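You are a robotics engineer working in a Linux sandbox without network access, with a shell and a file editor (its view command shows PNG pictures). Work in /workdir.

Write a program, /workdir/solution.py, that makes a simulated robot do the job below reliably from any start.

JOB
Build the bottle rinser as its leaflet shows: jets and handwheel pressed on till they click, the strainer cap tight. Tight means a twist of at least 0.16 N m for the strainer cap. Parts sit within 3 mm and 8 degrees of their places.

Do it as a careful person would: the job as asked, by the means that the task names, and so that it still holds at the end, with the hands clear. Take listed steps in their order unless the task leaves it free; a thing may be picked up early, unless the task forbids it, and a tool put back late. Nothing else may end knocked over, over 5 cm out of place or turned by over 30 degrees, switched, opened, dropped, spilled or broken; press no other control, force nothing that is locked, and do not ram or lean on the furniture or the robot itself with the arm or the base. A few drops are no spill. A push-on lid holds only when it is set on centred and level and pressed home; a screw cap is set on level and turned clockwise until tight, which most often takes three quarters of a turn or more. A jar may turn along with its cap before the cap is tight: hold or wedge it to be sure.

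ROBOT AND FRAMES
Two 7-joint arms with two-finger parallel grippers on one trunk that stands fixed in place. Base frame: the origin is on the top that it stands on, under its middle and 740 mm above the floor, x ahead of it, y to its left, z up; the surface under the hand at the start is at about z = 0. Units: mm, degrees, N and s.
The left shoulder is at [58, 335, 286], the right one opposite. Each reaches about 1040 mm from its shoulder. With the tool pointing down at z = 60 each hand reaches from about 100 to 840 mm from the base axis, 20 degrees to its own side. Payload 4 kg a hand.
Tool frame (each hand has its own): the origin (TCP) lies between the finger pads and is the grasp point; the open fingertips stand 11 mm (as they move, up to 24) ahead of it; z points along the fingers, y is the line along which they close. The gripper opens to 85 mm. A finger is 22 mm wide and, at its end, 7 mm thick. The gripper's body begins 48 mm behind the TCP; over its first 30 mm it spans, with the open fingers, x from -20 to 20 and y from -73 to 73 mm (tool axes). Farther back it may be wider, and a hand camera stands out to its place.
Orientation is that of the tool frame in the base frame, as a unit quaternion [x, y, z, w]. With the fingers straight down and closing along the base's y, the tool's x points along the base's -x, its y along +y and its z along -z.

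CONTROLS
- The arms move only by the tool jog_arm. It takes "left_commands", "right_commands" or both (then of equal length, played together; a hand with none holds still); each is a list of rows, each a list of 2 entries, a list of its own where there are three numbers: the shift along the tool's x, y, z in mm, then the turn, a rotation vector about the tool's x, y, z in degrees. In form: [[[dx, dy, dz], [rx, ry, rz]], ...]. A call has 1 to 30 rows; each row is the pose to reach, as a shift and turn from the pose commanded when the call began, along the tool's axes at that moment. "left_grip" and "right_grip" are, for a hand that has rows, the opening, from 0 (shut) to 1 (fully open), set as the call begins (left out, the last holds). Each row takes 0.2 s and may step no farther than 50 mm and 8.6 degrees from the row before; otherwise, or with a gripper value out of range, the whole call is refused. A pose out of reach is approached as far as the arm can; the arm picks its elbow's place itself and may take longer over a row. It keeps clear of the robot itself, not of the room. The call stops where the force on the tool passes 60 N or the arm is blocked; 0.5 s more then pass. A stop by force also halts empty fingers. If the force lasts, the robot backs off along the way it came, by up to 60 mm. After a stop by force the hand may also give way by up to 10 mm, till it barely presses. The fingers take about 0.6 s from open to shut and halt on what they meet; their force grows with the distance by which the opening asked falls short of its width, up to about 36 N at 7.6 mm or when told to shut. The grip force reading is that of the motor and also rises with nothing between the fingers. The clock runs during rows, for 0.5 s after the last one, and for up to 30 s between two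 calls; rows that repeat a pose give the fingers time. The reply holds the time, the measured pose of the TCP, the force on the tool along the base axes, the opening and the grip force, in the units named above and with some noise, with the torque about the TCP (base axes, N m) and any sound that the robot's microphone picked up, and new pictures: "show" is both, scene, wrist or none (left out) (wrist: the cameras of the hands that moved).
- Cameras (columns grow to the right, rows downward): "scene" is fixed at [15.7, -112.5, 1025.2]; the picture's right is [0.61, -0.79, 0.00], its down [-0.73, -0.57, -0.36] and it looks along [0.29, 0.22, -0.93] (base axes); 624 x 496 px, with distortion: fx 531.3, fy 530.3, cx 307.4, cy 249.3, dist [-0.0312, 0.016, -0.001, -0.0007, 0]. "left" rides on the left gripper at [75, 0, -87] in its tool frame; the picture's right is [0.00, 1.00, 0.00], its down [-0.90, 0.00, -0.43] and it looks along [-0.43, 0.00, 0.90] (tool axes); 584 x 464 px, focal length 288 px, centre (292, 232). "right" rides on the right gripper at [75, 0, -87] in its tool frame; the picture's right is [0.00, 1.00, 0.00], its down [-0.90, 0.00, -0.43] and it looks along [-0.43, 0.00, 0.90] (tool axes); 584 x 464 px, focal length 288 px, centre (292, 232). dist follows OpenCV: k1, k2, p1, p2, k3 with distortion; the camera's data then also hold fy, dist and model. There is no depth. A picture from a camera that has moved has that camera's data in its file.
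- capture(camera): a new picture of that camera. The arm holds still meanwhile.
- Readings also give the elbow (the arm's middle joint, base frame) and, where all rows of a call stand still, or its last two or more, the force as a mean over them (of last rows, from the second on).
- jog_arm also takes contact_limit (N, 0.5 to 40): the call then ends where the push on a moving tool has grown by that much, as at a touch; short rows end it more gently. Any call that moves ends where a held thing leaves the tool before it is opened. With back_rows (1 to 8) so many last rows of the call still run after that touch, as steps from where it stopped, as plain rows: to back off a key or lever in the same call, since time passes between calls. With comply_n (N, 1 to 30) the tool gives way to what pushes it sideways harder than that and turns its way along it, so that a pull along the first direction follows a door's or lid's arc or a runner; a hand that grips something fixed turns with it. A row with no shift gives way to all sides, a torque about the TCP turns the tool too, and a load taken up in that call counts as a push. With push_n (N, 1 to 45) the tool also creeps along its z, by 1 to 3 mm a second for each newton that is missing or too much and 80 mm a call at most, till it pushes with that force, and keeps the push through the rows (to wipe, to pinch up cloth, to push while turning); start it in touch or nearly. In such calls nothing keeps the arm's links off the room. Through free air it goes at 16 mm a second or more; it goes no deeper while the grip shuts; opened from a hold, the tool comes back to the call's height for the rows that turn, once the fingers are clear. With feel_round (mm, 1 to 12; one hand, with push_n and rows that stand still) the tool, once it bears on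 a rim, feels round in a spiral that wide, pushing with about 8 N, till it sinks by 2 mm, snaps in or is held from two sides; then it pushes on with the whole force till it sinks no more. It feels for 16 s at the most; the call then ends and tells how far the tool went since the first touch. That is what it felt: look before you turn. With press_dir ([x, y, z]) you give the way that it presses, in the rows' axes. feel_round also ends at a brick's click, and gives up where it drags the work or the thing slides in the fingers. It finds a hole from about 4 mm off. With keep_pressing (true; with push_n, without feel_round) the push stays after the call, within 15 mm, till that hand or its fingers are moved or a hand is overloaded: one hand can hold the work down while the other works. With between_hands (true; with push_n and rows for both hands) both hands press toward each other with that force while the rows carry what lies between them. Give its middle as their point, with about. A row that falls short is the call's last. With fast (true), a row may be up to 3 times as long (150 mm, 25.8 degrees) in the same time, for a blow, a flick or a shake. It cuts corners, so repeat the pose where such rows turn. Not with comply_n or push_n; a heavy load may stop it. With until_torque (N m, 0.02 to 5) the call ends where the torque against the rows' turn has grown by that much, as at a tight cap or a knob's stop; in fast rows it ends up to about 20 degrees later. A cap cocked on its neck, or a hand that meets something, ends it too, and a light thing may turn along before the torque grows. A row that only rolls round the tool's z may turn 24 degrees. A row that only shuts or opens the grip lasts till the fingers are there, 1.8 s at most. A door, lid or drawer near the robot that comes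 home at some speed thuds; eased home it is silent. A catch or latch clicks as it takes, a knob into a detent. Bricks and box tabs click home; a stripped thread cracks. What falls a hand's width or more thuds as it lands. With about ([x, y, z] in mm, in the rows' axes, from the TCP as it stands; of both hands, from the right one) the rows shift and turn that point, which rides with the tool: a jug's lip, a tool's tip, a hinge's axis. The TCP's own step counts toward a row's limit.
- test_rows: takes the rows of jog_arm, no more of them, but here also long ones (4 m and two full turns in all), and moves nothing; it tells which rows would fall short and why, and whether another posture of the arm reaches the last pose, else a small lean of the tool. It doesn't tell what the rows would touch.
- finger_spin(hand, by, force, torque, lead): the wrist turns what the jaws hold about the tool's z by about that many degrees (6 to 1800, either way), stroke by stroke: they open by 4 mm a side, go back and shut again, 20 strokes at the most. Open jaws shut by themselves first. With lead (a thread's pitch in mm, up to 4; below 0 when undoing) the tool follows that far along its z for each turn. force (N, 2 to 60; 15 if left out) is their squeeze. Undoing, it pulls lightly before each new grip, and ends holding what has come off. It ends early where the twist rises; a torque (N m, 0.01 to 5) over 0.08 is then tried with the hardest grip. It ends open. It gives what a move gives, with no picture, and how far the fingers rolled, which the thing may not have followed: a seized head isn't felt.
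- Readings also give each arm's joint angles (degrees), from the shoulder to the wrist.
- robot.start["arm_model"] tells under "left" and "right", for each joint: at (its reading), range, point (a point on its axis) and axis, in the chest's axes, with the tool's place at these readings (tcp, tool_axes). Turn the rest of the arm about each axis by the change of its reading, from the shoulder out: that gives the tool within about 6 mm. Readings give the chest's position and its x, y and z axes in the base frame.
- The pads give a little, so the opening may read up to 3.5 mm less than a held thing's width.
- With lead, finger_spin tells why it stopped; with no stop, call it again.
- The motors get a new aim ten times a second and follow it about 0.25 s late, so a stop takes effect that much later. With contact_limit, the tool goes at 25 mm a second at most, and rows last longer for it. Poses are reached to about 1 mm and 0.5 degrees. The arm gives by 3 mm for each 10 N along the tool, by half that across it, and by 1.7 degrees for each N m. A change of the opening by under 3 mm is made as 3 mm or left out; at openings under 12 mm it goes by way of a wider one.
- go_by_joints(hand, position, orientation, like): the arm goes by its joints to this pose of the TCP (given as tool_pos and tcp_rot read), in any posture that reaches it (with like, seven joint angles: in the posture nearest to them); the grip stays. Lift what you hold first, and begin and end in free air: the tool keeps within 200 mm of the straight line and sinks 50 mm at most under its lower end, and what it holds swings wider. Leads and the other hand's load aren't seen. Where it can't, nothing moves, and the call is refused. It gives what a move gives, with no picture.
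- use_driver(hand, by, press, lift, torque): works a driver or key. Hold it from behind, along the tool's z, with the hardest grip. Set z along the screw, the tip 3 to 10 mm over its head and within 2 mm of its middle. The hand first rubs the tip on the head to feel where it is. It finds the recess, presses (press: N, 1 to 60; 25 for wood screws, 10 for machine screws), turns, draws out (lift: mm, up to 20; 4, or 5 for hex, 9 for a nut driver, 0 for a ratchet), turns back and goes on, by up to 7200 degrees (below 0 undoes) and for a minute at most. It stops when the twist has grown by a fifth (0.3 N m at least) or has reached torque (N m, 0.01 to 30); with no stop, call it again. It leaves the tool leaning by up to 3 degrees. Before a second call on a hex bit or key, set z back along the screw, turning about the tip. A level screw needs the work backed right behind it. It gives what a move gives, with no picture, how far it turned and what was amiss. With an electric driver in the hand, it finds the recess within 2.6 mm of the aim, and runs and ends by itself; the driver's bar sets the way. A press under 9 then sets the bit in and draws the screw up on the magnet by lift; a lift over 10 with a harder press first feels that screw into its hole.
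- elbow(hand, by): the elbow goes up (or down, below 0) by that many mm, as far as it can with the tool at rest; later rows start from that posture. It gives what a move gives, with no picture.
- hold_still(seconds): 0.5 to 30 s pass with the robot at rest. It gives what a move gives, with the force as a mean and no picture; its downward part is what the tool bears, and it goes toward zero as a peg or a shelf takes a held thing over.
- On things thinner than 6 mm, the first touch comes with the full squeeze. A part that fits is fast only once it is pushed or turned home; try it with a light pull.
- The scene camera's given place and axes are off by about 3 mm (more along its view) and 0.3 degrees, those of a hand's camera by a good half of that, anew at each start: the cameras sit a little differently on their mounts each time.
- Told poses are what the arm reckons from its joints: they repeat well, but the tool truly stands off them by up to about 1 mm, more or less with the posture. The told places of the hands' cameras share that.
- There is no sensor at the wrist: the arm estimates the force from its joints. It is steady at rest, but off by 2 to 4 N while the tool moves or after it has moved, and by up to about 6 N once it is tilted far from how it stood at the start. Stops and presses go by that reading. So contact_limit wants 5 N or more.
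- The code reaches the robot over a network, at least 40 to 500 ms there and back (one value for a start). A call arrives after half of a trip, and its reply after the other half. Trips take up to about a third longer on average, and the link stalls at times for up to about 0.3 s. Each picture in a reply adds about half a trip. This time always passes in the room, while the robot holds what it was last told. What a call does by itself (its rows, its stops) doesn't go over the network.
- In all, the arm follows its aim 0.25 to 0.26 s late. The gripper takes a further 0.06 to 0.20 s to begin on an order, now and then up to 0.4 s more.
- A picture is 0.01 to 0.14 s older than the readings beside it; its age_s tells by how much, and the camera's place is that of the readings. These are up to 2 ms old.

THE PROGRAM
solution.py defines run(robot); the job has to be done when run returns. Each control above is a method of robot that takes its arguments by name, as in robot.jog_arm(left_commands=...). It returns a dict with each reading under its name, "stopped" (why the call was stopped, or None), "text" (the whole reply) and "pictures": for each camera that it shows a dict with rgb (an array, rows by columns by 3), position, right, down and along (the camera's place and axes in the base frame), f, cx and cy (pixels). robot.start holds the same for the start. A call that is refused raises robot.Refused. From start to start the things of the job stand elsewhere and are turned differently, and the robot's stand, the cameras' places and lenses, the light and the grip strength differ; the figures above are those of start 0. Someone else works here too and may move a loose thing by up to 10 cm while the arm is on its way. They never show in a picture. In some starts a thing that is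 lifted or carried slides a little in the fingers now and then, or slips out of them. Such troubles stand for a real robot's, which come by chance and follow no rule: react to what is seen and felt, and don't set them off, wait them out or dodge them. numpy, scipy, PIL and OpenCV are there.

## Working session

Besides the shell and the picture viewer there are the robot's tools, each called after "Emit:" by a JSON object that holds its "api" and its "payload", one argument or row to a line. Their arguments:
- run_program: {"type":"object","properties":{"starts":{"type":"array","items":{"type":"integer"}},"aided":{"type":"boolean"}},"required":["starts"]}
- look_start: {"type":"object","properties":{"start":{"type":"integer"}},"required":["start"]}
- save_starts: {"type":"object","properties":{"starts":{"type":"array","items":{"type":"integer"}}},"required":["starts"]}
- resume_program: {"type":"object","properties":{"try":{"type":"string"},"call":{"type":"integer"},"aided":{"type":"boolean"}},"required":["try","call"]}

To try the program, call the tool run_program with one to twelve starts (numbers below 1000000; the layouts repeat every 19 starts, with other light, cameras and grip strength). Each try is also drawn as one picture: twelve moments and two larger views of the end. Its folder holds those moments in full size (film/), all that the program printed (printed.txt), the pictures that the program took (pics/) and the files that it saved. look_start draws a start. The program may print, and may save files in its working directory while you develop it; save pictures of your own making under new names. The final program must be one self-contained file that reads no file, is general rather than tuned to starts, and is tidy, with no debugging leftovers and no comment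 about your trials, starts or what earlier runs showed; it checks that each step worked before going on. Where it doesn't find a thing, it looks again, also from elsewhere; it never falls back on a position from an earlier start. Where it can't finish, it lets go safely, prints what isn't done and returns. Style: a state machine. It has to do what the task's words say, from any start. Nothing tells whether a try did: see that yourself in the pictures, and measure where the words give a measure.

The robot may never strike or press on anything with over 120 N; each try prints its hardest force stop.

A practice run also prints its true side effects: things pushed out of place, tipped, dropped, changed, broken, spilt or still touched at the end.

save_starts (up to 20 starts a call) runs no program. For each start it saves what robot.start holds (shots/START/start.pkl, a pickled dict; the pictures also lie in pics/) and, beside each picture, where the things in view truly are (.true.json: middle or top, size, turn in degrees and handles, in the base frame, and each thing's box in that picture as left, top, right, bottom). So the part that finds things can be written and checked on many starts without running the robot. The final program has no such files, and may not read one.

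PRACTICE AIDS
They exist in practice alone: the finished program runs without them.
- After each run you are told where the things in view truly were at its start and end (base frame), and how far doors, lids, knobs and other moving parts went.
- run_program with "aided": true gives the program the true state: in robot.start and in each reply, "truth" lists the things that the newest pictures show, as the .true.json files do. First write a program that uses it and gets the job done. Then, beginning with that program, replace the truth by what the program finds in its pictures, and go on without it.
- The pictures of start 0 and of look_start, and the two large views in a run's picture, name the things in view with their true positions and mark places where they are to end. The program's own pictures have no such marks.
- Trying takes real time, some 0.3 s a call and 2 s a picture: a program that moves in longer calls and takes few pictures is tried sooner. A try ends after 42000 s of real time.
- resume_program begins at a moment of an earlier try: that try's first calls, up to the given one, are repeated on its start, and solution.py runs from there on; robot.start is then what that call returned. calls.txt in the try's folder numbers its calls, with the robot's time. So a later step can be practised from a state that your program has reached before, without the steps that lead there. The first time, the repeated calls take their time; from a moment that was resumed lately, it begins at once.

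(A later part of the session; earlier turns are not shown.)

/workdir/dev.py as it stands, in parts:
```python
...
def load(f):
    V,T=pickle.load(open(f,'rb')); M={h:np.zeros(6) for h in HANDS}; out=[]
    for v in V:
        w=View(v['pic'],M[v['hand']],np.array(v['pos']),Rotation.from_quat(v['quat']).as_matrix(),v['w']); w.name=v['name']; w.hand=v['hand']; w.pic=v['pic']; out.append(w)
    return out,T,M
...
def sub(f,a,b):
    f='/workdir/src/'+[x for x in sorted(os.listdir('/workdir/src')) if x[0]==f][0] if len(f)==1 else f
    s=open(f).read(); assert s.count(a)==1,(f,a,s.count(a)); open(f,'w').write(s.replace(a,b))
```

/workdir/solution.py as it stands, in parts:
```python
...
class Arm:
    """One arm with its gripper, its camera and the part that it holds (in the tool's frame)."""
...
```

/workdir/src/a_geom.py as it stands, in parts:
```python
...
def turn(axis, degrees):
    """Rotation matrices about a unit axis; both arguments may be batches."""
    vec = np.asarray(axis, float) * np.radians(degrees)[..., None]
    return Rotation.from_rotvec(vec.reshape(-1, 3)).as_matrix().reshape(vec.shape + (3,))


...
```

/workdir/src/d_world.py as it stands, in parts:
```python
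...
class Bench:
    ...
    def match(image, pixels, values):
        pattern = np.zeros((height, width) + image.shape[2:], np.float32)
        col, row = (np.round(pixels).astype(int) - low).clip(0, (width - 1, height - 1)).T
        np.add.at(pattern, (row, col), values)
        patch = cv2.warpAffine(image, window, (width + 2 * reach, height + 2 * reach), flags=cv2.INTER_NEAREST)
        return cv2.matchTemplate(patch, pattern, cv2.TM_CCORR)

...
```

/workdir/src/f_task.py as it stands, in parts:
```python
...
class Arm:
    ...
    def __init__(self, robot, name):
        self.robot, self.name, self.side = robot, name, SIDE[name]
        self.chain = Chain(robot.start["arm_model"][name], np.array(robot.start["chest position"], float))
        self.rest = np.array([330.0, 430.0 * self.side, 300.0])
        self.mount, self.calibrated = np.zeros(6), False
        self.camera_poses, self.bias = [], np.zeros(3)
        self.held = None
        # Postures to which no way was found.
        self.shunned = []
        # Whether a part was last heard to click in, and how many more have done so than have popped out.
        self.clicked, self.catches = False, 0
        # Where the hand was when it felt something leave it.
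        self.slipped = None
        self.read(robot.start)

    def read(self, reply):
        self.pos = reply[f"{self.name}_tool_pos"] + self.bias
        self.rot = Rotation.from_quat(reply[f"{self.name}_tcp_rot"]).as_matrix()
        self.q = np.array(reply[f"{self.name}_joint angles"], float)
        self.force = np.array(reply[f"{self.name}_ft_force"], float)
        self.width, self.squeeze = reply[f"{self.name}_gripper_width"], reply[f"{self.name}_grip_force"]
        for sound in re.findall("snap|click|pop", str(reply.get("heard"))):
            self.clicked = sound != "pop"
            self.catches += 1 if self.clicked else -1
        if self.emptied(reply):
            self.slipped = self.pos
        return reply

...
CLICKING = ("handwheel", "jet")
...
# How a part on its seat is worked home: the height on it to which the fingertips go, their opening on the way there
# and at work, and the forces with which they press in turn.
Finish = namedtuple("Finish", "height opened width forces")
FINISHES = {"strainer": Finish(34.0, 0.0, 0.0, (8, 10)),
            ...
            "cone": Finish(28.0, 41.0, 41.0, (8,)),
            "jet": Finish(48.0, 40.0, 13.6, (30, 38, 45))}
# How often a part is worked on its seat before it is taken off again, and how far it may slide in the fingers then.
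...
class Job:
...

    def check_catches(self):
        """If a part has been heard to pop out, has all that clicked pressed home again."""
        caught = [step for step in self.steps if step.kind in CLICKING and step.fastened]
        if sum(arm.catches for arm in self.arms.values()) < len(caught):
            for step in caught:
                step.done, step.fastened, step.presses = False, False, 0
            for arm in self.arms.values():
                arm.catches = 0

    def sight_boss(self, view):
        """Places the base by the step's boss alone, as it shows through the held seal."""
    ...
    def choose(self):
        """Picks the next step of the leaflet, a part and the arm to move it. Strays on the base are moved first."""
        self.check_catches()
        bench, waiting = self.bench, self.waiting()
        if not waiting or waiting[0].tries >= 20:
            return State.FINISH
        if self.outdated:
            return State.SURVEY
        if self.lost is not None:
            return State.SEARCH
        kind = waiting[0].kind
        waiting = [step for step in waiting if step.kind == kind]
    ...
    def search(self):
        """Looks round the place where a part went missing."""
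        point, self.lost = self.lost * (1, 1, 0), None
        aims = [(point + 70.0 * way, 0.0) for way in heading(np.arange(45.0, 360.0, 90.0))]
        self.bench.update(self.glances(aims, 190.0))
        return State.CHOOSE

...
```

```bash
cd /workdir && grep -n "RELEASE\|HANDOVER" src/*.py | head; sed -n 1,140p src/e_plan.py; cat tmp/ck.py
```

```text
src/e_plan.py:18:RELEASE, HANDOVER = 9.0, 42.0
src/e_plan.py:90:    points = np.concatenate(gripper(width, HANDOVER))[:, None] @ rot.T
src/e_plan.py:91:    low, high = np.moveaxis(np.concatenate([finger_boxes(width, HANDOVER), WRIST_BOXES]), 1, 0)
src/e_plan.py:207:        best = self.choose(pos, rot, prior[usable], gripper(width, width + RELEASE),
src/f_task.py:133:        self.grip(max(self.width, SPECS[part.kind].width) + RELEASE)
src/f_task.py:322:            empty.grip(HANDOVER)
src/f_task.py:654:        taker.grip(HANDOVER)
src/f_task.py:785:            arm.grip(grasping * (finish.width + RELEASE))
src/f_task.py:801:            arm.grip(arm.width + RELEASE)


# ---------------------------------------------------------------- planning

# width, shut: the part's width where it is gripped, and the opening asked to hold it.
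# band, heights, contact: the stretch of its axis that has this width, places to grip, and the wanted length of contact.
# pitch, spread: the best slant of the hand against it, and a slant by which that may well be missed. A ring is held
# so that the camera looks down its bore, since an error in depth then does no harm.
# mouth, entered, home: the level of its foot over the plate when on its seat's rim, when let go, and when fitted.
Spec = namedtuple("Spec", "width shut band heights contact pitch spread mouth entered home")
SPECS = {"strainer": Spec(17.6, 14.0, (1, 33), (19, 24, 28), 10, 8, 45, 22.4, 8.0, 1.0),
         "cap": Spec(34.6, 28.0, (1, 26), (13, 18), 15, 0, 45, 22.4, 19.0, 12.5),
         "handwheel": Spec(35.6, 28.0, (10, 22), (16,), 11, 0, 45, 19.7, 14.0, 10.0),
         "seal": Spec(34.0, 32.3, (0.5, 8.5), (4.5,), 7, 28, 16, 12.4, 11.0, 0.0),
         "cone": Spec(52.0, 48.0, (12.5, 28), (20,), 13, 10, 30, 12.4, 9.0, 9.0),
         "jet": Spec(13.6, 0.0, (17, 74), (30, 36, 58, 62), 20, 0, 25, 12.4, 4.4, 3.0)}
# How much wider the fingers open to let go of a part, and how wide they open while a jet changes hands.
RELEASE, HANDOVER = 9.0, 42.0
SPINS = turn(UP, np.arange(0.0, 360.0, 10.0))
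BOOM = np.linspace((30, 0, 100, 45), (-130, 0, 780, 55), 14)

Choice = namedtuple("Choice", "cost index pos rot q")
Grasp = namedtuple("Grasp", "cost part pos rot q opening purpose")


class Trouble(Exception):
    """Something didn't go as planned."""


def shell(boxes, step):
    """Points on the faces of boxes."""
    points = []
    for low, high in boxes:
        lines = [np.linspace(a, b, int(np.ceil((b - a) / step)) + 1) for a, b in zip(low, high)]
        grid = np.stack(np.meshgrid(*lines), -1).reshape(-1, 3)
        points.append(grid[(np.isclose(grid, low) | np.isclose(grid, high)).any(1)])
    return np.concatenate(points)


@functools.lru_cache(maxsize=None)
def gripper(width, opened):
    """Points (tool frame) on the fingers and on the rest of the hand, as it opens from one width to another."""
    boxes = finger_boxes(width, opened)
    fingers = [0, 1, 5, 6]
    return shell(boxes[fingers], 3.5), shell(np.concatenate([np.delete(boxes, fingers, 0), WRIST_BOXES]), 8.0)


@functools.lru_cache(maxsize=None)
def holds(kind):
    """Ways to hold a part, in groups: pitch, height, the part's axes and the places of its foot (tool frame), costs."""
    spec, groups = SPECS[kind], []
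    tip = finger_reach(spec.width)
    spots = np.array([(x, 0, tip - depth) for x in (0, -3, 3, -5.5, 5.5, -7.5, 7.5)
                      for depth in (0.8, 1.6, 2.4, 3.5, 5, 6.5, 8, 10, 13, 17)])
    line = np.arange(spec.band[0] + 0.25, spec.band[1], 0.5)
    for pitch in range(-170, 181, 10):
        rot = tool_axes(0.0, pitch).T
        for height in spec.heights:
            feet = spots - height * rot[:, 2]
            x, _, z = np.moveaxis(feet[:, None] + line[:, None] * rot[:, 2], 2, 0)
            inside = np.minimum(11 - np.abs(x), np.minimum(tip - z, z - tip + 37))
            length = 0.5 * (inside > 0).sum(1)
            cost = (4 * np.maximum(0, 1 - length / spec.contact) + 0.03 * np.abs(spots[:, 0])
                    + 0.3 * np.maximum(0, min(6, spec.contact / 2) - inside.max(1)))
            good = length > 0.5 * spec.contact
            groups.append((pitch, height, rot, feet[good], cost[good]))
    return groups


def for_seating(kind, pitch, height):
    """The cost of a hold for putting a part on its seat. A jet goes in well only when it is held by its top."""
    spec = SPECS[kind]
    if not -60 <= pitch <= 100 or kind == "jet" and (abs(pitch) > 30 or height < 50):
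        return np.inf
    return ((pitch - spec.pitch) / spec.spread) ** 2 + 0.5 * (pitch < -20) + 6.0 * (pitch > 75)


def for_passing(kind, pitch, height):
    return 1.5 if kind == "jet" and 60 <= abs(pitch) <= 100 and height < 50 else np.inf


def for_moving(kind, pitch, height):
    return 0.1 * min(for_seating(kind, pitch, height), 5.0)


def taking(held):
    """The pose (in the holding tool's frame) at which the other hand can take a held jet by its top, or None."""
    width = SPECS["jet"].width
    rot = frame(-held.axis, UP)
    points = np.concatenate(gripper(width, HANDOVER))[:, None] @ rot.T
    low, high = np.moveaxis(np.concatenate([finger_boxes(width, HANDOVER), WRIST_BOXES]), 1, 0)
    for height in range(48, 63, 2):
        pos = held.at((0, 0, height + finger_reach(width)))
        if not ((pos + points > low - 6) & (pos + points < high + 6)).all(2).any():
            return Choice(0.2 * (height - 48), None, pos, rot, None)
    return None


def spun(thing, rot):
    """The tool's axes, over all spins about a part's axis, when the part has the given axes in the tool's frame."""
    return frame(thing.axis, UP) @ SPINS @ rot.T


def way_in(rot):
    """The direction, as near to upward as can be, from which open fingers come down over a part."""
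    return unit(UP - rot[2, 1] * rot[:, 1])


class Planner:
    """Plans for one arm, clear of the terrain, of the camera's boom and of the other arm."""

    # For the fingers and for the rest of the hand: the least height over the terrain, and the cost of coming
    # within each radius of it. Within the first radius, that height may be missed by GRAZE at the most.
    GRAZE = 2.0
    MARGINS = ((1.4, ((0, 6.0), (2, 3.0), (4, 1.0), (8, 0.4))), (4.0, ((6, 6.0), (10, 1.5), (16, 0.5))))

    def __init__(self, arm, other, terrain, floor, firm=None):
        """The hand travels above the level floor. firm is what it must not touch, if less than the whole terrain."""
        self.arm, self.chain, self.terrain, self.floor, self.firm = arm, arm.chain, terrain, floor, firm or terrain
        self.obstacles = np.concatenate([BOOM, other.chain.balls(other.q)[0], other.column()])

    def crowding(self, body, pos, rot):
        """The cost of the hand's nearness to things, for a batch of poses; endless where it meets firm ones."""
        cost = np.zeros(len(pos))
        for points, (least, grades) in zip(body, self.MARGINS):
            world = pos[:, None] + points @ rot.transpose(0, 2, 1)
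            cells, level = Terrain.cells(world), world[..., 2] - least
            cost[(level + self.GRAZE < self.firm.widened(grades[0][0])[cells]).any(1)] = np.inf
            for radius, price in grades:
                cost += price * (level < self.terrain.widened(radius)[cells]).any(1)
            cost += np.minimum(3 * np.maximum(0, (self.terrain.heights[cells] - level).max(1)), 10)
        return cost

    def room(self, q):
        """How far the arm's links keep from everything, for a batch of postures."""
        balls = self.chain.balls(q)
        links = balls[:, :Chain.LINKS]
        over = (links[..., 2] - links[..., 3] - self.terrain.height(links, 44)).min(1)
        apart = np.linalg.norm(balls[:, :, None, :3] - self.obstacles[:, :3], axis=3)
        return np.minimum(over, (apart - balls[..., 3:] - self.obstacles[:, 3]).min((1, 2)))
import glob,pickle,re,os
for d in sorted(glob.glob('/workdir/runs/0*')):
    nm=os.path.basename(d)
    if nm[:3] not in os.environ.get('R','015 016 022 023 028 030 031').split() or not os.path.exists(d+'/calls.pkl'): continue
    s,C=pickle.load(open(d+'/calls.pkl','rb'))
    kinds={}
    for l in open(d+'/log.txt'):
        m=re.match(r' *(\d+) +[\d.]+ ([A-Z_]+) (\w+) (\w+) (.*)',l)
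        if m: kinds[int(m[1])]=m[4]
    H=[];T=[]
    for i,(n,k,r) in enumerate(C):
        if not isinstance(r,dict): continue
        t=r.get('text','')
        kind=kinds[max(x for x in kinds if x<=i)]
        for m in re.finditer(r'heard:(.*)',t):
            if re.search('snap|click|crack',m[1]): H.append(kind[:4]+('!' if 'crack' in m[1] else ''))
        if n=='finger_spin': T.append(re.search(r'fingers rolled: ([\d.]+)',t)[1]+('T' if 'rose to the torque asked' in t else ''))
    print(nm,' '.join(H),'|',T)
```

```bash
cd /workdir && cat > tmp/sl.py <<'EOF'
import glob,pickle,re,os
import numpy as np
for d in sorted(glob.glob('/workdir/runs/0*')):
    nm=os.path.basename(d)
    if nm[:3] not in os.environ.get('R','015 016 022 023 028 030 031 033').split() or not os.path.exists(d+'/calls.pkl'): continue
    s,C=pickle.load(open(d+'/calls.pkl','rb'))
    kinds={}
    for l in open(d+'/log.txt'):
        m=re.match(r' *(\d+) +[\d.]+ ([A-Z_]+) (\w+) (\w+) (.*)',l)
        if m: kinds[int(m[1])]=(m[2],m[4])
    out={}
    for i,(n,k,r) in enumerate(C):
        if not isinstance(r,dict) or 'push_n' not in k or 'feel_round' in k: continue
        key=max(x for x in kinds if x<=i); st,kind=kinds[key]
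        if kind!=os.environ.get('K','jet'): continue
        h='left' if 'left_commands' in k else 'right'
        j=i-1
        while h+'_tool_pos' not in C[j][2]: j-=1
        z0=C[j][2][h+'_tool_pos'][2]; z1=C[i+1][2][h+'_tool_pos'][2]
        out.setdefault((key,st[:3]),[]).append('%d:%.0f%s'%(k['push_n'],z0-z1,'*' if re.search('heard:.*(snap|click)',r['text']) else ''))
    print(nm,' | '.join((b if b!='ENG' else '')+' '.join(v) for (a,b),v in out.items()))
EOF
python3 tmp/sl.py
```

```text
015_start0 30:4* | 30:5* | 30:4* | 30:4*
015_start1 30:1 38:6* | 30:5* | 30:5* | 30:5*
015_start16 30:4* | 30:4* | 30:8* | 30:5*
015_start5 30:5* | 30:4* | 30:5* | 30:5*
015_start7 30:9* | 30:5* | 30:4* | 30:5*
016_start12 30:4 | 30:5* | 30:5* | 30:5*
016_start17 30:5* | 30:5* | 30:5* | 30:6*
016_start3 30:9* | 30:6* | 30:4* | 30:4 38:13*
016_start4 30:2 38:6* | 30:5* | 30:3 38:3* | 30:3 38:6*
016_start8 30:5* | 30:4* | 30:4* | SEC30:4*
022_start10 30:3* | 30:3 38:12* | 30:4* | 30:4*
022_start11 30:4* | 30:5* | 30:5* | 30:5*
022_start13 30:0 38:9 45:13* | 30:5* | 30:9* | 30:5*
022_start6 30:6* | 30:5* | 30:4* | 30:4*
022_start9 30:5* | 30:5* | 30:1 38:12* | 30:4*
023_start1900 
023_start1902 30:5* | 30:5* | 30:4* | 30:4*
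023_start1914 30:5* | 30:5* | 30:5* | 30:3*
023_start1915 30:0 38:15 | SEC30:10* | 30:5* | 30:5* | SEC30:6*
023_start1918 
028_start1900 
028_start1903 30:5* | 30:1 38:12* | 30:4* | 30:5*
028_start1907 30:9* | 30:4* | 30:4*
028_start1916 30:5* | 30:2 38:7* | 30:4* | 30:4*
028_start1918 30:5* | 30:5* | 30:5* | 30:10*
030_start1901 30:2 38:6* | 30:5* | 30:3* | 30:3*
030_start1904 30:2 38:9* | 30:6* | 30:4* | 30:4*
030_start1905 30:5* | 30:4* | 30:4* | 30:5*
030_start1906 30:8* | 30:4* | 30:5* | 30:6*
030_start1908 30:7* | 30:4* | 30:5* | SEC30:6*
031_start1909 30:4* | 30:6* | 30:0 38:8 45:21 | SEC30:0 38:10 45:11 | SEC30:5* | 30:4*
031_start1910 30:2* | 30:5* | 30:4* | 30:4*
031_start1911 30:4* | 30:4* | 30:4* | 30:3 38:18*
031_start1912 30:5* | 30:6* | 30:4* | 30:5*
031_start1917 30:5* | 30:5* | 30:6* | 30:1 38:12*
033_start57000 30:4* | 30:4* | 30:4* | SEC30:0 38:8 45:13 | SEC30:0 38:7 45:21 | SEC30:0 38:9 45:24 | SEC30:0 38:9 45:25 | SEC30:5 38:8 45:25 | SEC30:2 38:10 45:26 | 30:6* | SEC30:2 38:10 45:25
```

```bash
cd /workdir && K=handwheel python3 tmp/sl.py; K=seal python3 tmp/sl.py | cut -c1-200; B=1 W=150 ./lg 031_start1909 0 9999 | grep -n "SECURE.*jet" | head
```

```text
015_start0 30:8*
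015_start1 30:3*
015_start16 30:10*
015_start5 30:2*
015_start7 30:2*
016_start12 30:7 38:7*
016_start17 30:0 38:11*
016_start3 30:2*
016_start4 30:4*
016_start8 30:2*
022_start10 30:4*
022_start11 30:4*
022_start13 30:2*
022_start6 30:2*
022_start9 
023_start1900 30:7 38:12
023_start1902 30:3*
023_start1914 30:2*
023_start1915 30:7*
023_start1918 
028_start1900 30:13 38:12 | SEC30:1*
028_start1903 30:3*
028_start1907 30:3 38:17*
028_start1916 30:4*
028_start1918 30:2*
030_start1901 30:1*
030_start1904 30:3*
030_start1905 30:0 38:17*
030_start1906 30:3*
030_start1908 30:11*
031_start1909 30:7 38:17*
031_start1910 30:0 38:6*
031_start1911 30:2*
031_start1912 30:4 38:13 | SEC30:1*
031_start1917 30:4*
033_start57000 30:3* | SEC30:0 38:0 45:0 | SEC30:0 38:-0 45:0
015_start0 SEC32:0 39:15 45:-0 | SEC39:10 45:13 | SEC32:0 39:18 45:1 | SEC39:7 | SEC32:1 39:-1 45:27 | SEC32:4 39:9
015_start1 SEC32:12 | SEC32:2 39:24 | SEC32:12 | SEC32:13
015_start16 SEC32:12 | SEC32:11 | SEC32:12 | SEC32:13
015_start5 SEC32:2 39:12 | SEC32:13 | SEC32:13 | SEC32:10 39:9
015_start7 SEC32:13 | SEC32:12 | SEC32:12 | SEC32:2 39:11
016_start12 SEC32:0 39:13 | SEC32:12 | SEC32:12 | SEC32:13
016_start17 SEC32:11 | SEC32:14 | SEC32:10 | SEC32:11
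016_start3 SEC32:1 39:-0 45:1 45:1 | SEC32:11 | SEC32:14 | SEC32:13
016_start4 SEC32:13 | SEC32:13 | SEC32:13 | SEC32:13
016_start8 SEC32:12 | SEC32:10 | SEC32:12 | SEC32:1 39:12
022_start10 SEC30:12 | SEC30:11 | SEC30:12 | SEC30:12
022_start11 SEC30:12 | SEC30:0 30:13 | SEC30:13 | SEC30:2 30:11
022_start13 SEC30:12 | SEC30:11 | SEC30:0 30:13 | SEC30:10
022_start6 SEC30:11 | SEC30:13 | SEC30:12 | SEC30:6 30:6
022_start9 SEC30:11 | SEC30:13 | SEC30:10 | SEC30:11
023_start1900 
023_start1902 SEC30:13 | SEC30:13 | SEC30:12 | SEC30:14
023_start1914 SEC30:12 | SEC30:11 | SEC30:1 30:13 | SEC30:13
023_start1915 SEC30:1 30:12 | SEC30:13 | SEC30:4 30:9 | SEC30:14
023_start1918 
028_start1900 SEC30:8 | SEC30:7 | SEC30:10 | SEC30:6 | SEC30:10 | SEC30:4 | SEC30:4 | SEC30:12 | SEC30:11 | SEC30:12
028_start1903 SEC30:12 | SEC30:8 30:5 | SEC30:11 | SEC30:11
028_start1907 SEC30:13 | SEC30:11 | SEC30:13 | SEC30:2 30:12
028_start1916 SEC30:13 | SEC30:13 | SEC30:2 30:12 | SEC30:12
028_start1918 SEC30:8 | SEC30:4 | SEC30:8 | SEC30:12 | SEC30:13
030_start1901 SEC30:11 | SEC30:4 30:9 | SEC30:13 | SEC30:11
030_start1904 SEC30:11 | SEC30:12 | SEC30:11 | SEC30:3 30:5 37:0 | SEC30:13
030_start1905 SEC30:12 | SEC30:13 | SEC30:5 30:8 | SEC30:13
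030_start1906 SEC30:12 | SEC30:12 | SEC30:10 | SEC30:12
030_start1908 SEC30:13 | SEC30:8 | SEC30:11 | SEC30:9
031_start1909 SEC30:13 | SEC30:12 | SEC30:13 | SEC30:12
031_start1910 SEC30:11 | SEC30:5 | SEC30:11 | SEC30:13
031_start1911 SEC30:12 | SEC30:11 | SEC30:11 | SEC30:13
031_start1912 SEC30:1 30:12 | SEC30:12 | SEC30:12 | SEC30:11
031_start1917 SEC30:12 | SEC30:11 | SEC30:13 | SEC30:13
033_start57000 SEC30:1 30:11 | SEC30:12 | SEC30:13 | SEC30:11
180:540 SECURE left jet [ 43. -15.2]
183:560 SECURE left jet [ 43. -15.2]
```

```bash
cd /workdir && python3 - <<'EOF'
from dev import *
sub('f','''        # Whether a part was last heard to click in, and how many more have done so than have popped out.
        self.clicked, self.catches = False, 0
        # Where the hand was when it felt something leave it.
        self.slipped = None
''','''        # Whether a part was heard to click in and not to pop out since.
        self.clicked = False
        # Where the hand was when it felt something leave it.
        self.slipped = None
''')
sub('f','''            self.clicked = sound != "pop"
            self.catches += 1 if self.clicked else -1
''','''            self.clicked = sound != "pop"
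''')
sub('f','''    def check_catches(self):
        """If a part has been heard to pop out, has all that clicked pressed home again."""
        caught = [step for step in self.steps if step.kind in CLICKING and step.fastened]
        if sum(arm.catches for arm in self.arms.values()) < len(caught):
            for step in caught:
                step.done, step.fastened, step.presses = False, False, 0
            for arm in self.arms.values():
                arm.catches = 0

''','')
sub('f','''        self.check_catches()
''','')
sub('f','''Finish(48.0, 40.0, 13.6, (30, 38, 45))''','''Finish(48.0, 40.0, 13.6, (30, 38))''')
sub('f','''# and at work, and the forces with which they press in turn.
''','''# and at work, and the forces with which they press in turn. More force would only slide them down a jet into its cone.
''')
EOF
diff -r src tmp/src_032; awk 'length>120' src/*.py; grep -h "heard" runs/033_start57000/log.txt | head -5; python3 - <<'EOF'
import pickle
s,C=pickle.load(open('/workdir/runs/033_start57000/calls.pkl','rb'))
print([ (i,r.get('heard')) for i,(n,k,r) in enumerate(C) if isinstance(r,dict) and r.get('heard')])
EOF
```

```text
diff -r src/a_geom.py tmp/src_032/a_geom.py
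11c11
< from collections import Counter, namedtuple
---
> from collections import namedtuple
diff -r src/f_task.py tmp/src_032/f_task.py
22,25c22,23
<         # Whether a part was heard to click in and not to pop out since.
<         self.clicked = False
<         # Where the hand was when it felt something leave it.
<         self.slipped = None
---
>         # Whether a click has been heard, and where the hand was when it felt something leave it.
>         self.clicked, self.slipped = False, None
34,35c32
<         for sound in re.findall("snap|click|pop", str(reply.get("heard"))):
<             self.clicked = sound != "pop"
---
>         self.clicked |= re.search(r"heard:.*(snap|click)", reply.get("text", "")) is not None
179c176
< # and at work, and the forces with which they press in turn. More force would only slide them down a jet into its cone.
---
> # and at work, and the forces with which they press in turn.
186c183
<             "jet": Finish(48.0, 40.0, 13.6, (30, 38))}
---
>             "jet": Finish(48.0, 40.0, 13.6, (30, 38, 45))}
200,211c197
<         self.fastened = self.home = self.done = False
< 
<     def outcome(self):
<         if not self.done:
<             return "not fitted"
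<         if not self.home:
<             return "fastened, but not seen to be home"
<         if self.kind in CLICKING:
<             return "clicked home" if self.fastened else "home, but no click was heard"
<         if self.kind == "cap":
<             return "tight" if self.fastened else "home, but not felt to be tight"
<         return "home"
---
>         self.fastened = self.done = False
249,250c235,236
<         outcomes = Counter((step.kind, step.outcome()) for step in self.steps)
<         print("; ".join(f"{count} x {kind}: {outcome}" for (kind, outcome), count in outcomes.items()))
---
>         missing = [step.kind for step in self.waiting()]
>         print("not fitted: " + ", ".join(missing) if missing else "the rinser is built")
700d685
<         self.bench.fitted[step] = step.seat(self.base, max(step.miss(self.base, self.arm.release())[1], step.spec.home))
701a687
>         self.bench.fitted[step] = step.seat(self.base, max(step.miss(self.base, self.arm.release())[1], step.spec.home))
744c730
<         step.done, step.home, self.arm.shunned = True, home, []
---
>         step.done, self.arm.shunned = True, []
774d759
<             arm.grip(grasping * (finish.width + RELEASE))
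775a761
>             arm.grip(grasping * (finish.width + RELEASE))
 145  439.9       jog r {'push_n': 30} [282.2, -87.1, 79.8] F [2.4, 0.5, 31.5] w 36.1 ['heard: snap']
 441  960.3       jog r {'push_n': 30} [369.0, 68.6, 119.6] F [3.2, 2.5, 29.1] w 13.7 ['heard: snap']
 488 1058.3       jog l {'push_n': 30} [281.0, 71.5, 112.4] F [-2.0, 0.0, 31.5] w 13.7 ['heard: snap']
 534 1157.3       jog l {'push_n': 30} [371.5, -17.1, 112.6] F [1.6, 2.5, 32.2] w 13.3 ['heard: snap']
 914 1847.4       jog r {'push_n': 30} [234.3, -29.1, 120.1] F [0.7, -1.1, 30.7] w 13.7 ['heard: snap']
[(144, 'snap'), (440, 'snap'), (487, 'snap'), (533, 'snap'), (913, 'snap'), (1001, 'pop'), (1118, 'thud, thud')]
```

```bash
cd /workdir && ./mk && cat >> solution.py <<'EOF'

_read=Arm.read
def _deaf(s,reply):
    r=_read(s,reply)
    if _S.get('deaf'): s.clicked=False
    return r
Arm.read=_deaf
def _hook(job,name):
    _S['deaf']=bool(job.step and job.step.kind=='jet' and job.step.place[0]*job.step.place[1]>0)
_S['hook']=_hook
EOF
python3 -m py_compile solution.py && echo ok
```

```text
2338 solution.py
ok
```

Emit:
{"api": "run_program", "payload": {
  "starts": [57000,1909],
  "aided": true
}}

```text
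start 57000: the program ran to its end; ended at 1469 s after 724 calls; force stops 0; side effects: none; picture: runs/034_start57000/film.png
truly, at the start (base frame, mm): cup seal middle [249.0, 340.0, 17.0], turned 168.0 degrees; neck cone middle [199.0, 167.0, 20.0], turned -79.0 degrees; cup seal middle [332.0, 367.0, 5.0], turned -138.0 degrees; neck cone middle [345.0, 173.0, 26.0], turned -90.0 degrees; cup seal middle [142.0, 293.0, 5.0], turned 113.0 degrees; neck cone middle [439.0, 308.0, 26.0], turned 117.0 degrees; cup seal middle [357.0, -162.0, 17.0], turned -90.0 degrees; neck cone middle [439.0, 185.0, 26.0], turned -19.0 degrees; mesh strainer middle [299.0, -308.0, 29.0], turned 36.0 degrees; spray jet middle [514.0, 29.0, 10.0], turned -159.0 degrees; spray jet middle [445.0, -182.0, 57.0], turned -90.0 degrees; spray jet middle [394.0, -312.0, 22.0], turned -128.0 degrees; spray jet middle [342.0, -307.0, 22.0], turned 46.0 degrees; strainer cap middle [398.0, -231.0, 26.0], turned -105.0 degrees; valve handwheel middle [236.0, -160.0, 23.0], turned -74.0 degrees; rinser base middle [338.0, 0.0, 36.0], turned -90.0 degrees
truly, at the end (base frame, mm): neck cone middle [284.0, 70.0, 61.0], turned -55.0 degrees; cup seal middle [285.0, -16.0, 43.0], turned 103.0 degrees; neck cone middle [370.0, 70.0, 61.0], turned -15.0 degrees; cup seal middle [284.0, 70.0, 43.0], turned 23.0 degrees; neck cone middle [284.0, -17.0, 61.0], turned 117.0 degrees; cup seal middle [370.0, 70.0, 43.0], turned 11.0 degrees; neck cone middle [371.0, -16.0, 61.0], turned -39.0 degrees; spray jet middle [284.0, -17.0, 81.0], turned 72.0 degrees; spray jet middle [370.0, 70.0, 81.0], turned 8.0 degrees; spray jet middle [370.0, -16.0, 81.0], turned -127.0 degrees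; spray jet middle [284.0, 70.0, 80.0], turned 96.0 degrees; strainer cap middle [372.0, -88.0, 64.0], turned -162.0 degrees; valve handwheel middle [285.0, -88.0, 59.0], turned 36.0 degrees; blue work t-shirt middle [355.0, 567.0, 44.0], its own corners (two of the hem, then the upper outer ends) [[450.0, 577.0, 5.0], [345.0, 548.0, 2.0], [435.0, 697.0, 12.0], [425.0, 508.0, 1.0]], the middle of its top edge [244.0, 600.0, 5.0], 12% lying open
1 x strainer: home; 1 x cap: tight; 1 x handwheel: clicked home; 4 x seal: home; 4 x cone: home; 2 x jet: home, but no click was heard; 2 x jet: clicked home
calls 724 t 1468.9 real 2616 cpu 140 {'survey': 2, 'choose': 17, 'inspect': 15, 'pick': 15, 'carry': 18, 'insert': 15, 'engage': 7, 'leave': 15, 'examine': 25, 'secure': 10, 'offer': 3, 'take': 3, 'finish': 1}

start 1909: the program ran to its end; ended at 1525 s after 716 calls; force stops 0; side effects: none; picture: runs/034_start1909/film.png
truly, at the start (base frame, mm): cup seal middle [131.0, 203.0, 5.0], turned -108.0 degrees; neck cone middle [261.0, 290.0, 26.0], turned 109.0 degrees; cup seal middle [223.0, 356.0, 12.0], turned -157.0 degrees; neck cone middle [368.0, 187.0, 26.0], turned 5.0 degrees; cup seal middle [348.0, 334.0, 17.0], turned -161.0 degrees; neck cone middle [457.0, 273.0, 26.0], turned -89.0 degrees; cup seal middle [361.0, -171.0, 17.0], turned -146.0 degrees; neck cone middle [455.0, 176.0, 26.0], turned -98.0 degrees; mesh strainer middle [275.0, -248.0, 29.0], turned -8.0 degrees; spray jet middle [445.0, -130.0, 57.0], turned -90.0 degrees; spray jet middle [494.0, -69.0, 16.0], turned 47.0 degrees; spray jet middle [431.0, -325.0, 22.0], turned -165.0 degrees; spray jet middle [350.0, -317.0, 22.0], turned -180.0 degrees; strainer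 cap middle [370.0, -251.0, 26.0], turned 8.0 degrees; valve handwheel middle [174.0, -133.0, 11.0], turned 78.0 degrees; rinser leaflet middle [627.0, -3.0, 133.0], turned -90.0 degrees
truly, at the end (base frame, mm): cup seal middle [284.0, 71.0, 43.0], turned -88.0 degrees; neck cone middle [283.0, 70.0, 61.0], turned 89.0 degrees; cup seal middle [284.0, -17.0, 43.0], turned -57.0 degrees; neck cone middle [370.0, -16.0, 61.0], turned -11.0 degrees; cup seal middle [370.0, -17.0, 43.0], turned 98.0 degrees; neck cone middle [369.0, 70.0, 61.0], turned -86.0 degrees; cup seal middle [370.0, 70.0, 43.0], turned -6.0 degrees; neck cone middle [284.0, -16.0, 61.0], turned -83.0 degrees; spray jet middle [370.0, 70.0, 81.0], turned 8.0 degrees; spray jet middle [284.0, -16.0, 80.0], turned -104.0 degrees; spray jet middle [284.0, 70.0, 81.0], turned 140.0 degrees; spray jet middle [369.0, -16.0, 81.0], turned 143.0 degrees; strainer cap middle [372.0, -88.0, 64.0], turned 90.0 degrees; valve handwheel middle [285.0, -88.0, 59.0], turned 38.0 degrees; blue work t-shirt middle [355.0, 567.0, 44.0], its own corners (two of the hem, then the upper outer ends) [[450.0, 577.0, 5.0], [345.0, 548.0, 2.0], [435.0, 697.0, 12.0], [425.0, 508.0, 1.0]], the middle of its top edge [244.0, 600.0, 5.0], 12% lying open
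carry: stopped (right hand): the held thing left the tool; the commanded pose is now the measured one
recover: the cap isn't in the fingers
pick: the cap isn't where it was
1 x strainer: home; 1 x cap: tight; 1 x handwheel: clicked home; 4 x seal: home; 4 x cone: home; 2 x jet: home, but no click was heard; 2 x jet: clicked home
calls 716 t 1524.4 real 2569 cpu 139 {'survey': 1, 'choose': 21, 'inspect': 18, 'pick': 17, 'carry': 19, 'insert': 15, 'engage': 7, 'leave': 15, 'examine': 24, 'recover': 3, 'search': 2, 'secure': 9, 'offer': 3, 'take': 3, 'finish': 1}
```

```bash
cd /workdir && R=034 python3 tmp/sl.py && rm -rf tmp/src_035 && cp -r src tmp/src_035 && ./mk final && md5sum solution.py && awk 'length>120' solution.py && grep -n "truth\|DEV\|pickle\|open(" solution.py; python3 -m pyflakes solution.py 2>/dev/null; cat tmp/ends.py; df -h /workdir | tail -1
```

```text
034_start1909 30:4* 38:10 | SEC30:0 38:8 | SEC30:0 38:9 | 30:4* | 30:4* | 30:4* 38:7 | SEC30:0 38:7 | SEC30:0 38:8
034_start57000 30:4* 38:11 | SEC30:0 38:9 | SEC30:0 38:8 | SEC30:0 38:11 | 30:5* | 30:4* | 30:5* 38:8 | SEC30:0 38:8 | SEC30:0 38:9
2249 solution.py
fa3a9028df682b5b434ca2ed51d3f9cc  solution.py
import glob,cv2,numpy as np,os
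ims=[]
for d in sorted(glob.glob('/workdir/runs/%s_*'%os.environ['R'])):
    im=cv2.imread(sorted(glob.glob(d+'/film/*.png'))[-1]); im=cv2.resize(im,(624,496)) if im.shape[1]!=624 else im
    cv2.putText(im,os.path.basename(d),(8,485),0,0.7,(0,0,255),2); ims.append(im)
ims+=[np.zeros_like(ims[0])]*(-len(ims)%3)
cv2.imwrite('/workdir/tmp/o.png',np.vstack([np.hstack(ims[i:i+3]) for i in range(0,len(ims),3)]))
/dev/vda        252G  2.0G   80G   3% /
```

Emit:
{"api": "run_program", "payload": {
  "starts": [152014,171015,190016,209018,228005]
}}

```text
start 152014: the program ran to its end; ended at 1125 s after 581 calls; force stops 0; side effects: none; picture: runs/035_start152014/film.png
truly, at the start (base frame, mm): cup seal middle [176.0, 358.0, 17.0], turned 36.0 degrees; neck cone middle [355.0, 304.0, 26.0], turned -71.0 degrees; cup seal middle [79.0, 188.0, 5.0], turned 165.0 degrees; neck cone middle [275.0, 250.0, 26.0], turned -5.0 degrees; cup seal middle [132.0, 272.0, 5.0], turned -173.0 degrees; neck cone middle [374.0, 386.0, 26.0], turned 109.0 degrees; cup seal middle [307.0, -112.0, 17.0], turned -90.0 degrees; neck cone middle [395.0, 203.0, 26.0], turned 177.0 degrees; mesh strainer middle [243.0, -242.0, 29.0], turned -24.0 degrees; spray jet middle [437.0, 33.0, 16.0], turned 55.0 degrees; spray jet middle [395.0, -132.0, 57.0], turned -90.0 degrees; spray jet middle [395.0, -184.0, 57.0], turned -90.0 degrees; spray jet middle [342.0, -277.0, 22.0], turned 136.0 degrees; strainer cap middle [317.0, -208.0, 26.0], turned 2.0 degrees; valve handwheel middle [210.0, -169.0, 23.0], turned -179.0 degrees; rinser leaflet middle [570.0, -37.0, 133.0], turned -91.0 degrees
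truly, at the end (base frame, mm): cup seal middle [320.0, 34.0, 43.0], turned -100.0 degrees; neck cone middle [321.0, 120.0, 61.0], turned -122.0 degrees; cup seal middle [234.0, 34.0, 44.0], turned -165.0 degrees; neck cone middle [320.0, 34.0, 61.0], turned -35.0 degrees; cup seal middle [235.0, 120.0, 43.0], turned -151.0 degrees; neck cone middle [235.0, 34.0, 62.0], turned 57.0 degrees; cup seal middle [320.0, 120.0, 43.0], turned 11.0 degrees; neck cone middle [234.0, 120.0, 61.0], turned 96.0 degrees; spray jet middle [234.0, 33.0, 81.0], turned 80.0 degrees; spray jet middle [234.0, 120.0, 81.0], turned -32.0 degrees; spray jet middle [320.0, 120.0, 81.0], turned 16.0 degrees; spray jet middle [320.0, 34.0, 81.0], turned 167.0 degrees; strainer cap middle [322.0, -38.0, 64.0], turned -161.0 degrees; valve handwheel middle [235.0, -38.0, 59.0], turned -87.0 degrees; blue work t-shirt middle [305.0, 618.0, 44.0], its own corners (two of the hem, then the upper outer ends) [[399.0, 627.0, 5.0], [294.0, 598.0, 2.0], [385.0, 747.0, 12.0], [374.0, 558.0, 1.0]], the middle of its top edge [194.0, 650.0, 5.0], 12% lying open
1 x strainer: home; 1 x cap: tight; 1 x handwheel: clicked home; 4 x seal: home; 4 x cone: home; 4 x jet: clicked home

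start 171015: the program ran to its end; ended at 1261 s after 616 calls; force stops 0; side effects: none; picture: runs/035_start171015/film.png
truly, at the start (base frame, mm): cup seal middle [142.0, 243.0, 5.0], turned -8.0 degrees; neck cone middle [247.0, 204.0, 26.0], turned -90.0 degrees; cup seal middle [290.0, 402.0, 5.0], turned 3.0 degrees; neck cone middle [345.0, 173.0, 26.0], turned -90.0 degrees; cup seal middle [232.0, 368.0, 5.0], turned 110.0 degrees; neck cone middle [491.0, 292.0, 21.0], turned 90.0 degrees; cup seal middle [340.0, -157.0, 17.0], turned 1.0 degrees; neck cone middle [447.0, 180.0, 26.0], turned -100.0 degrees; mesh strainer middle [186.0, -144.0, 17.0], turned -20.0 degrees; spray jet middle [505.0, 112.0, 10.0], turned 25.0 degrees; spray jet middle [456.0, -68.0, 19.0], turned 83.0 degrees; spray jet middle [326.0, -336.0, 22.0], turned 121.0 degrees; spray jet middle [411.0, -263.0, 22.0], turned 144.0 degrees; strainer cap middle [445.0, -337.0, 26.0], turned 21.0 degrees; valve handwheel middle [269.0, -181.0, 23.0], turned -167.0 degrees; rinser leaflet middle [618.0, 0.0, 133.0], turned -88.0 degrees
truly, at the end (base frame, mm): cup seal middle [285.0, 70.0, 43.0], turned 93.0 degrees; neck cone middle [285.0, -16.0, 61.0], turned 118.0 degrees; cup seal middle [370.0, -16.0, 43.0], turned -106.0 degrees; neck cone middle [370.0, 70.0, 61.0], turned -13.0 degrees; cup seal middle [285.0, -16.0, 43.0], turned -120.0 degrees; neck cone middle [284.0, 70.0, 61.0], turned 95.0 degrees; cup seal middle [370.0, 70.0, 43.0], turned -39.0 degrees; neck cone middle [370.0, -17.0, 61.0], turned -120.0 degrees; spray jet middle [284.0, -17.0, 81.0], turned -39.0 degrees; spray jet middle [370.0, -16.0, 80.0], turned 165.0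 degrees; spray jet middle [284.0, 70.0, 80.0], turned 165.0 degrees; spray jet middle [370.0, 70.0, 80.0], turned 148.0 degrees; strainer cap middle [372.0, -88.0, 64.0], turned -98.0 degrees; valve handwheel middle [285.0, -88.0, 59.0], turned -57.0 degrees; blue work t-shirt middle [355.0, 567.0, 44.0], its own corners (two of the hem, then the upper outer ends) [[450.0, 577.0, 5.0], [345.0, 548.0, 2.0], [435.0, 697.0, 12.0], [425.0, 508.0, 1.0]], the middle of its top edge [244.0, 600.0, 5.0], 12% lying open
1 x strainer: home; 1 x cap: tight; 1 x handwheel: clicked home; 4 x seal: home; 4 x cone: home; 4 x jet: clicked home

start 190016: the program ran to its end; ended at 1343 s after 610 calls; force stops 0; side effects: none; picture: runs/035_start190016/film.png
truly, at the start (base frame, mm): cup seal middle [199.0, 258.0, 5.0], turned 115.0 degrees; neck cone middle [285.0, 422.0, 26.0], turned -159.0 degrees; cup seal middle [393.0, 355.0, 17.0], turned -58.0 degrees; neck cone middle [336.0, 263.0, 26.0], turned 118.0 degrees; cup seal middle [258.0, 287.0, 17.0], turned -59.0 degrees; neck cone middle [450.0, 471.0, 22.0], turned 55.0 degrees; cup seal middle [480.0, 169.0, 15.0], turned -113.0 degrees; neck cone middle [470.0, 306.0, 26.0], turned -107.0 degrees; mesh strainer middle [262.0, -198.0, 29.0], turned 38.0 degrees; spray jet middle [502.0, -32.0, 10.0], turned -5.0 degrees; spray jet middle [320.0, -91.0, 22.0], turned -149.0 degrees; spray jet middle [384.0, -308.0, 10.0], turned -32.0 degrees; spray jet middle [328.0, -206.0, 22.0], turned -103.0 degrees; strainer cap middle [421.0, -221.0, 26.0], turned 13.0 degrees; valve handwheel middle [188.0, -75.0, 11.0], turned -10.0 degrees; rinser leaflet middle [616.0, 125.0, 133.0], turned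 -90.0 degrees
truly, at the end (base frame, mm): neck cone middle [370.0, 170.0, 61.0], turned 161.0 degrees; neck cone middle [284.0, 83.0, 61.0], turned 87.0 degrees; cup seal middle [370.0, 170.0, 43.0], turned 171.0 degrees; neck cone middle [284.0, 170.0, 61.0], turned -164.0 degrees; neck cone middle [370.0, 84.0, 61.0], turned -68.0 degrees; spray jet middle [284.0, 84.0, 81.0], turned 2.0 degrees; spray jet middle [370.0, 170.0, 81.0], turned 165.0 degrees; spray jet middle [370.0, 84.0, 80.0], turned 165.0 degrees; spray jet middle [283.0, 170.0, 81.0], turned -155.0 degrees; strainer cap middle [372.0, 12.0, 64.0], turned 128.0 degrees; valve handwheel middle [285.0, 12.0, 59.0], turned -50.0 degrees; blue work t-shirt middle [355.0, 667.0, 44.0], its own corners (two of the hem, then the upper outer ends) [[450.0, 677.0, 5.0], [345.0, 648.0, 2.0], [435.0, 797.0, 12.0], [425.0, 608.0, 1.0]], the middle of its top edge [244.0, 700.0, 5.0], 12% lying open; rinser base middle [338.0, 100.0, 36.0], turned -90.0 degrees; yellow parts board middle [347.0, 100.0, 14.0], turned -90.0 degrees
1 x strainer: home; 1 x cap: tight; 1 x handwheel: clicked home; 4 x seal: home; 4 x cone: home; 4 x jet: clicked home

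start 209018: the program ran to its end; ended at 1243 s after 628 calls; force stops 0; side effects: none; picture: runs/035_start209018/film.png
truly, at the start (base frame, mm): cup seal middle [258.0, 355.0, 14.0], turned -64.0 degrees; neck cone middle [245.0, 202.0, 26.0], turned 144.0 degrees; cup seal middle [102.0, 247.0, 5.0], turned -20.0 degrees; neck cone middle [330.0, 158.0, 26.0], turned -78.0 degrees; cup seal middle [390.0, 328.0, 17.0], turned -150.0 degrees; neck cone middle [475.0, 321.0, 26.0], turned -68.0 degrees; cup seal middle [381.0, -163.0, 17.0], turned -157.0 degrees; neck cone middle [446.0, 195.0, 26.0], turned -86.0 degrees; mesh strainer middle [240.0, -203.0, 29.0], turned -55.0 degrees; spray jet middle [503.0, 94.0, 10.0], turned -5.0 degrees; spray jet middle [501.0, -159.0, 10.0], turned -7.0 degrees; spray jet middle [324.0, -306.0, 22.0], turned -102.0 degrees; spray jet middle [384.0, -267.0, 22.0], turned 143.0 degrees; strainer cap middle [432.0, -377.0, 18.0], turned 8.0 degrees; valve handwheel middle [187.0, -168.0, 11.0], turned -155.0 degrees; rinser leaflet middle [616.0, -28.0, 133.0], turned -91.0 degrees
truly, at the end (base frame, mm): cup seal middle [284.0, -16.0, 43.0], turned -166.0 degrees; neck cone middle [370.0, 70.0, 61.0], turned 24.0 degrees; neck cone middle [284.0, 70.0, 61.0], turned -46.0 degrees; neck cone middle [370.0, -16.0, 61.0], turned -165.0 degrees; neck cone middle [284.0, -15.0, 61.0], turned -96.0 degrees; spray jet middle [370.0, -16.0, 81.0], turned -64.0 degrees; spray jet middle [283.0, -16.0, 81.0], turned 28.0 degrees; spray jet middle [284.0, 70.0, 81.0], turned -127.0 degrees; spray jet middle [370.0, 70.0, 80.0], turned -127.0 degrees; strainer cap middle [372.0, -88.0, 64.0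], turned 16.0 degrees; valve handwheel middle [285.0, -88.0, 59.0], turned 165.0 degrees; blue work t-shirt middle [355.0, 567.0, 44.0], its own corners (two of the hem, then the upper outer ends) [[450.0, 577.0, 5.0], [345.0, 548.0, 2.0], [435.0, 697.0, 12.0], [425.0, 508.0, 1.0]], the middle of its top edge [244.0, 600.0, 5.0], 12% lying open
pick: the seal isn't where it was
1 x strainer: home; 1 x cap: tight; 1 x handwheel: clicked home; 4 x seal: home; 4 x cone: home; 4 x jet: clicked home

start 228005: the program ran to its end; ended at 1342 s after 575 calls; force stops 0; side effects: none; picture: runs/035_start228005/film.png
truly, at the start (base frame, mm): cup seal middle [329.0, 305.0, 17.0], turned 24.0 degrees; neck cone middle [289.0, 416.0, 20.0], turned -165.0 degrees; cup seal middle [153.0, 418.0, 5.0], turned -153.0 degrees; neck cone middle [295.0, 223.0, 26.0], turned -90.0 degrees; cup seal middle [132.0, 195.0, 5.0], turned -85.0 degrees; neck cone middle [422.0, 328.0, 26.0], turned -115.0 degrees; cup seal middle [326.0, -137.0, 17.0], turned -178.0 degrees; neck cone middle [372.0, 234.0, 26.0], turned -169.0 degrees; mesh strainer middle [133.0, -73.0, 17.0], turned 83.0 degrees; spray jet middle [408.0, 172.0, 19.0], turned -92.0 degrees; spray jet middle [395.0, -132.0, 57.0], turned -90.0 degrees; spray jet middle [375.0, -264.0, 22.0], turned -132.0 degrees; spray jet middle [346.0, -309.0, 16.0], turned -143.0 degrees; strainer cap middle [278.0, -186.0, 26.0], turned -177.0 degrees; rinser leaflet middle [578.0, 75.0, 133.0], turned -91.0 degrees; rinser base middle [288.0, 50.0, 36.0], turned -90.0 degrees
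truly, at the end (base frame, mm): cup seal middle [320.0, 34.0, 43.0], turned -87.0 degrees; neck cone middle [235.0, 120.0, 61.0], turned 176.0 degrees; cup seal middle [234.0, 34.0, 43.0], turned 107.0 degrees; neck cone middle [320.0, 120.0, 61.0], turned -102.0 degrees; cup seal middle [234.0, 120.0, 43.0], turned -74.0 degrees; neck cone middle [320.0, 34.0, 61.0], turned 130.0 degrees; cup seal middle [321.0, 120.0, 43.0], turned -98.0 degrees; neck cone middle [234.0, 34.0, 61.0], turned 139.0 degrees; spray jet middle [319.0, 34.0, 81.0], turned 141.0 degrees; spray jet middle [320.0, 120.0, 80.0], turned 10.0 degrees; spray jet middle [234.0, 120.0, 81.0], turned -105.0 degrees; spray jet middle [235.0, 33.0, 81.0], turned -149.0 degrees; strainer cap middle [322.0, -38.0, 64.0], turned 157.0 degrees; valve handwheel middle [235.0, -38.0, 59.0], turned -153.0 degrees; blue work t-shirt middle [305.0, 617.0, 44.0], its own corners (two of the hem, then the upper outer ends) [[400.0, 627.0, 5.0], [295.0, 598.0, 2.0], [385.0, 747.0, 12.0], [375.0, 558.0, 1.0]], the middle of its top edge [194.0, 650.0, 5.0], 12% lying open
1 x strainer: home; 1 x cap: tight; 1 x handwheel: clicked home; 4 x seal: home; 4 x cone: home; 4 x jet: clicked home
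```

```bash
cd /workdir && md5sum solution.py && R=035 python3 tmp/ends.py; ls runs/035_start152014 runs/035_start152014/film; for d in runs/035_*; do echo $d; cat $d/printed.txt; done
```

```text
fa3a9028df682b5b434ca2ed51d3f9cc  solution.py
runs/035_start152014:
calls.txt
film
film.png
pics
printed.txt
solution.py

runs/035_start152014/film:
00_0s.png
01_38s.png
02_78s.png
03_118s.png
04_157s.png
05_217s.png
06_382s.png
07_475s.png
08_584s.png
09_718s.png
10_984s.png
11_1125s.png
runs/035_start152014
1 x strainer: home; 1 x cap: tight; 1 x handwheel: clicked home; 4 x seal: home; 4 x cone: home; 4 x jet: clicked home
runs/035_start171015
1 x strainer: home; 1 x cap: tight; 1 x handwheel: clicked home; 4 x seal: home; 4 x cone: home; 4 x jet: clicked home
runs/035_start190016
1 x strainer: home; 1 x cap: tight; 1 x handwheel: clicked home; 4 x seal: home; 4 x cone: home; 4 x jet: clicked home
runs/035_start209018
pick: the seal isn't where it was
1 x strainer: home; 1 x cap: tight; 1 x handwheel: clicked home; 4 x seal: home; 4 x cone: home; 4 x jet: clicked home
runs/035_start228005
1 x strainer: home; 1 x cap: tight; 1 x handwheel: clicked home; 4 x seal: home; 4 x cone: home; 4 x jet: clicked home
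```

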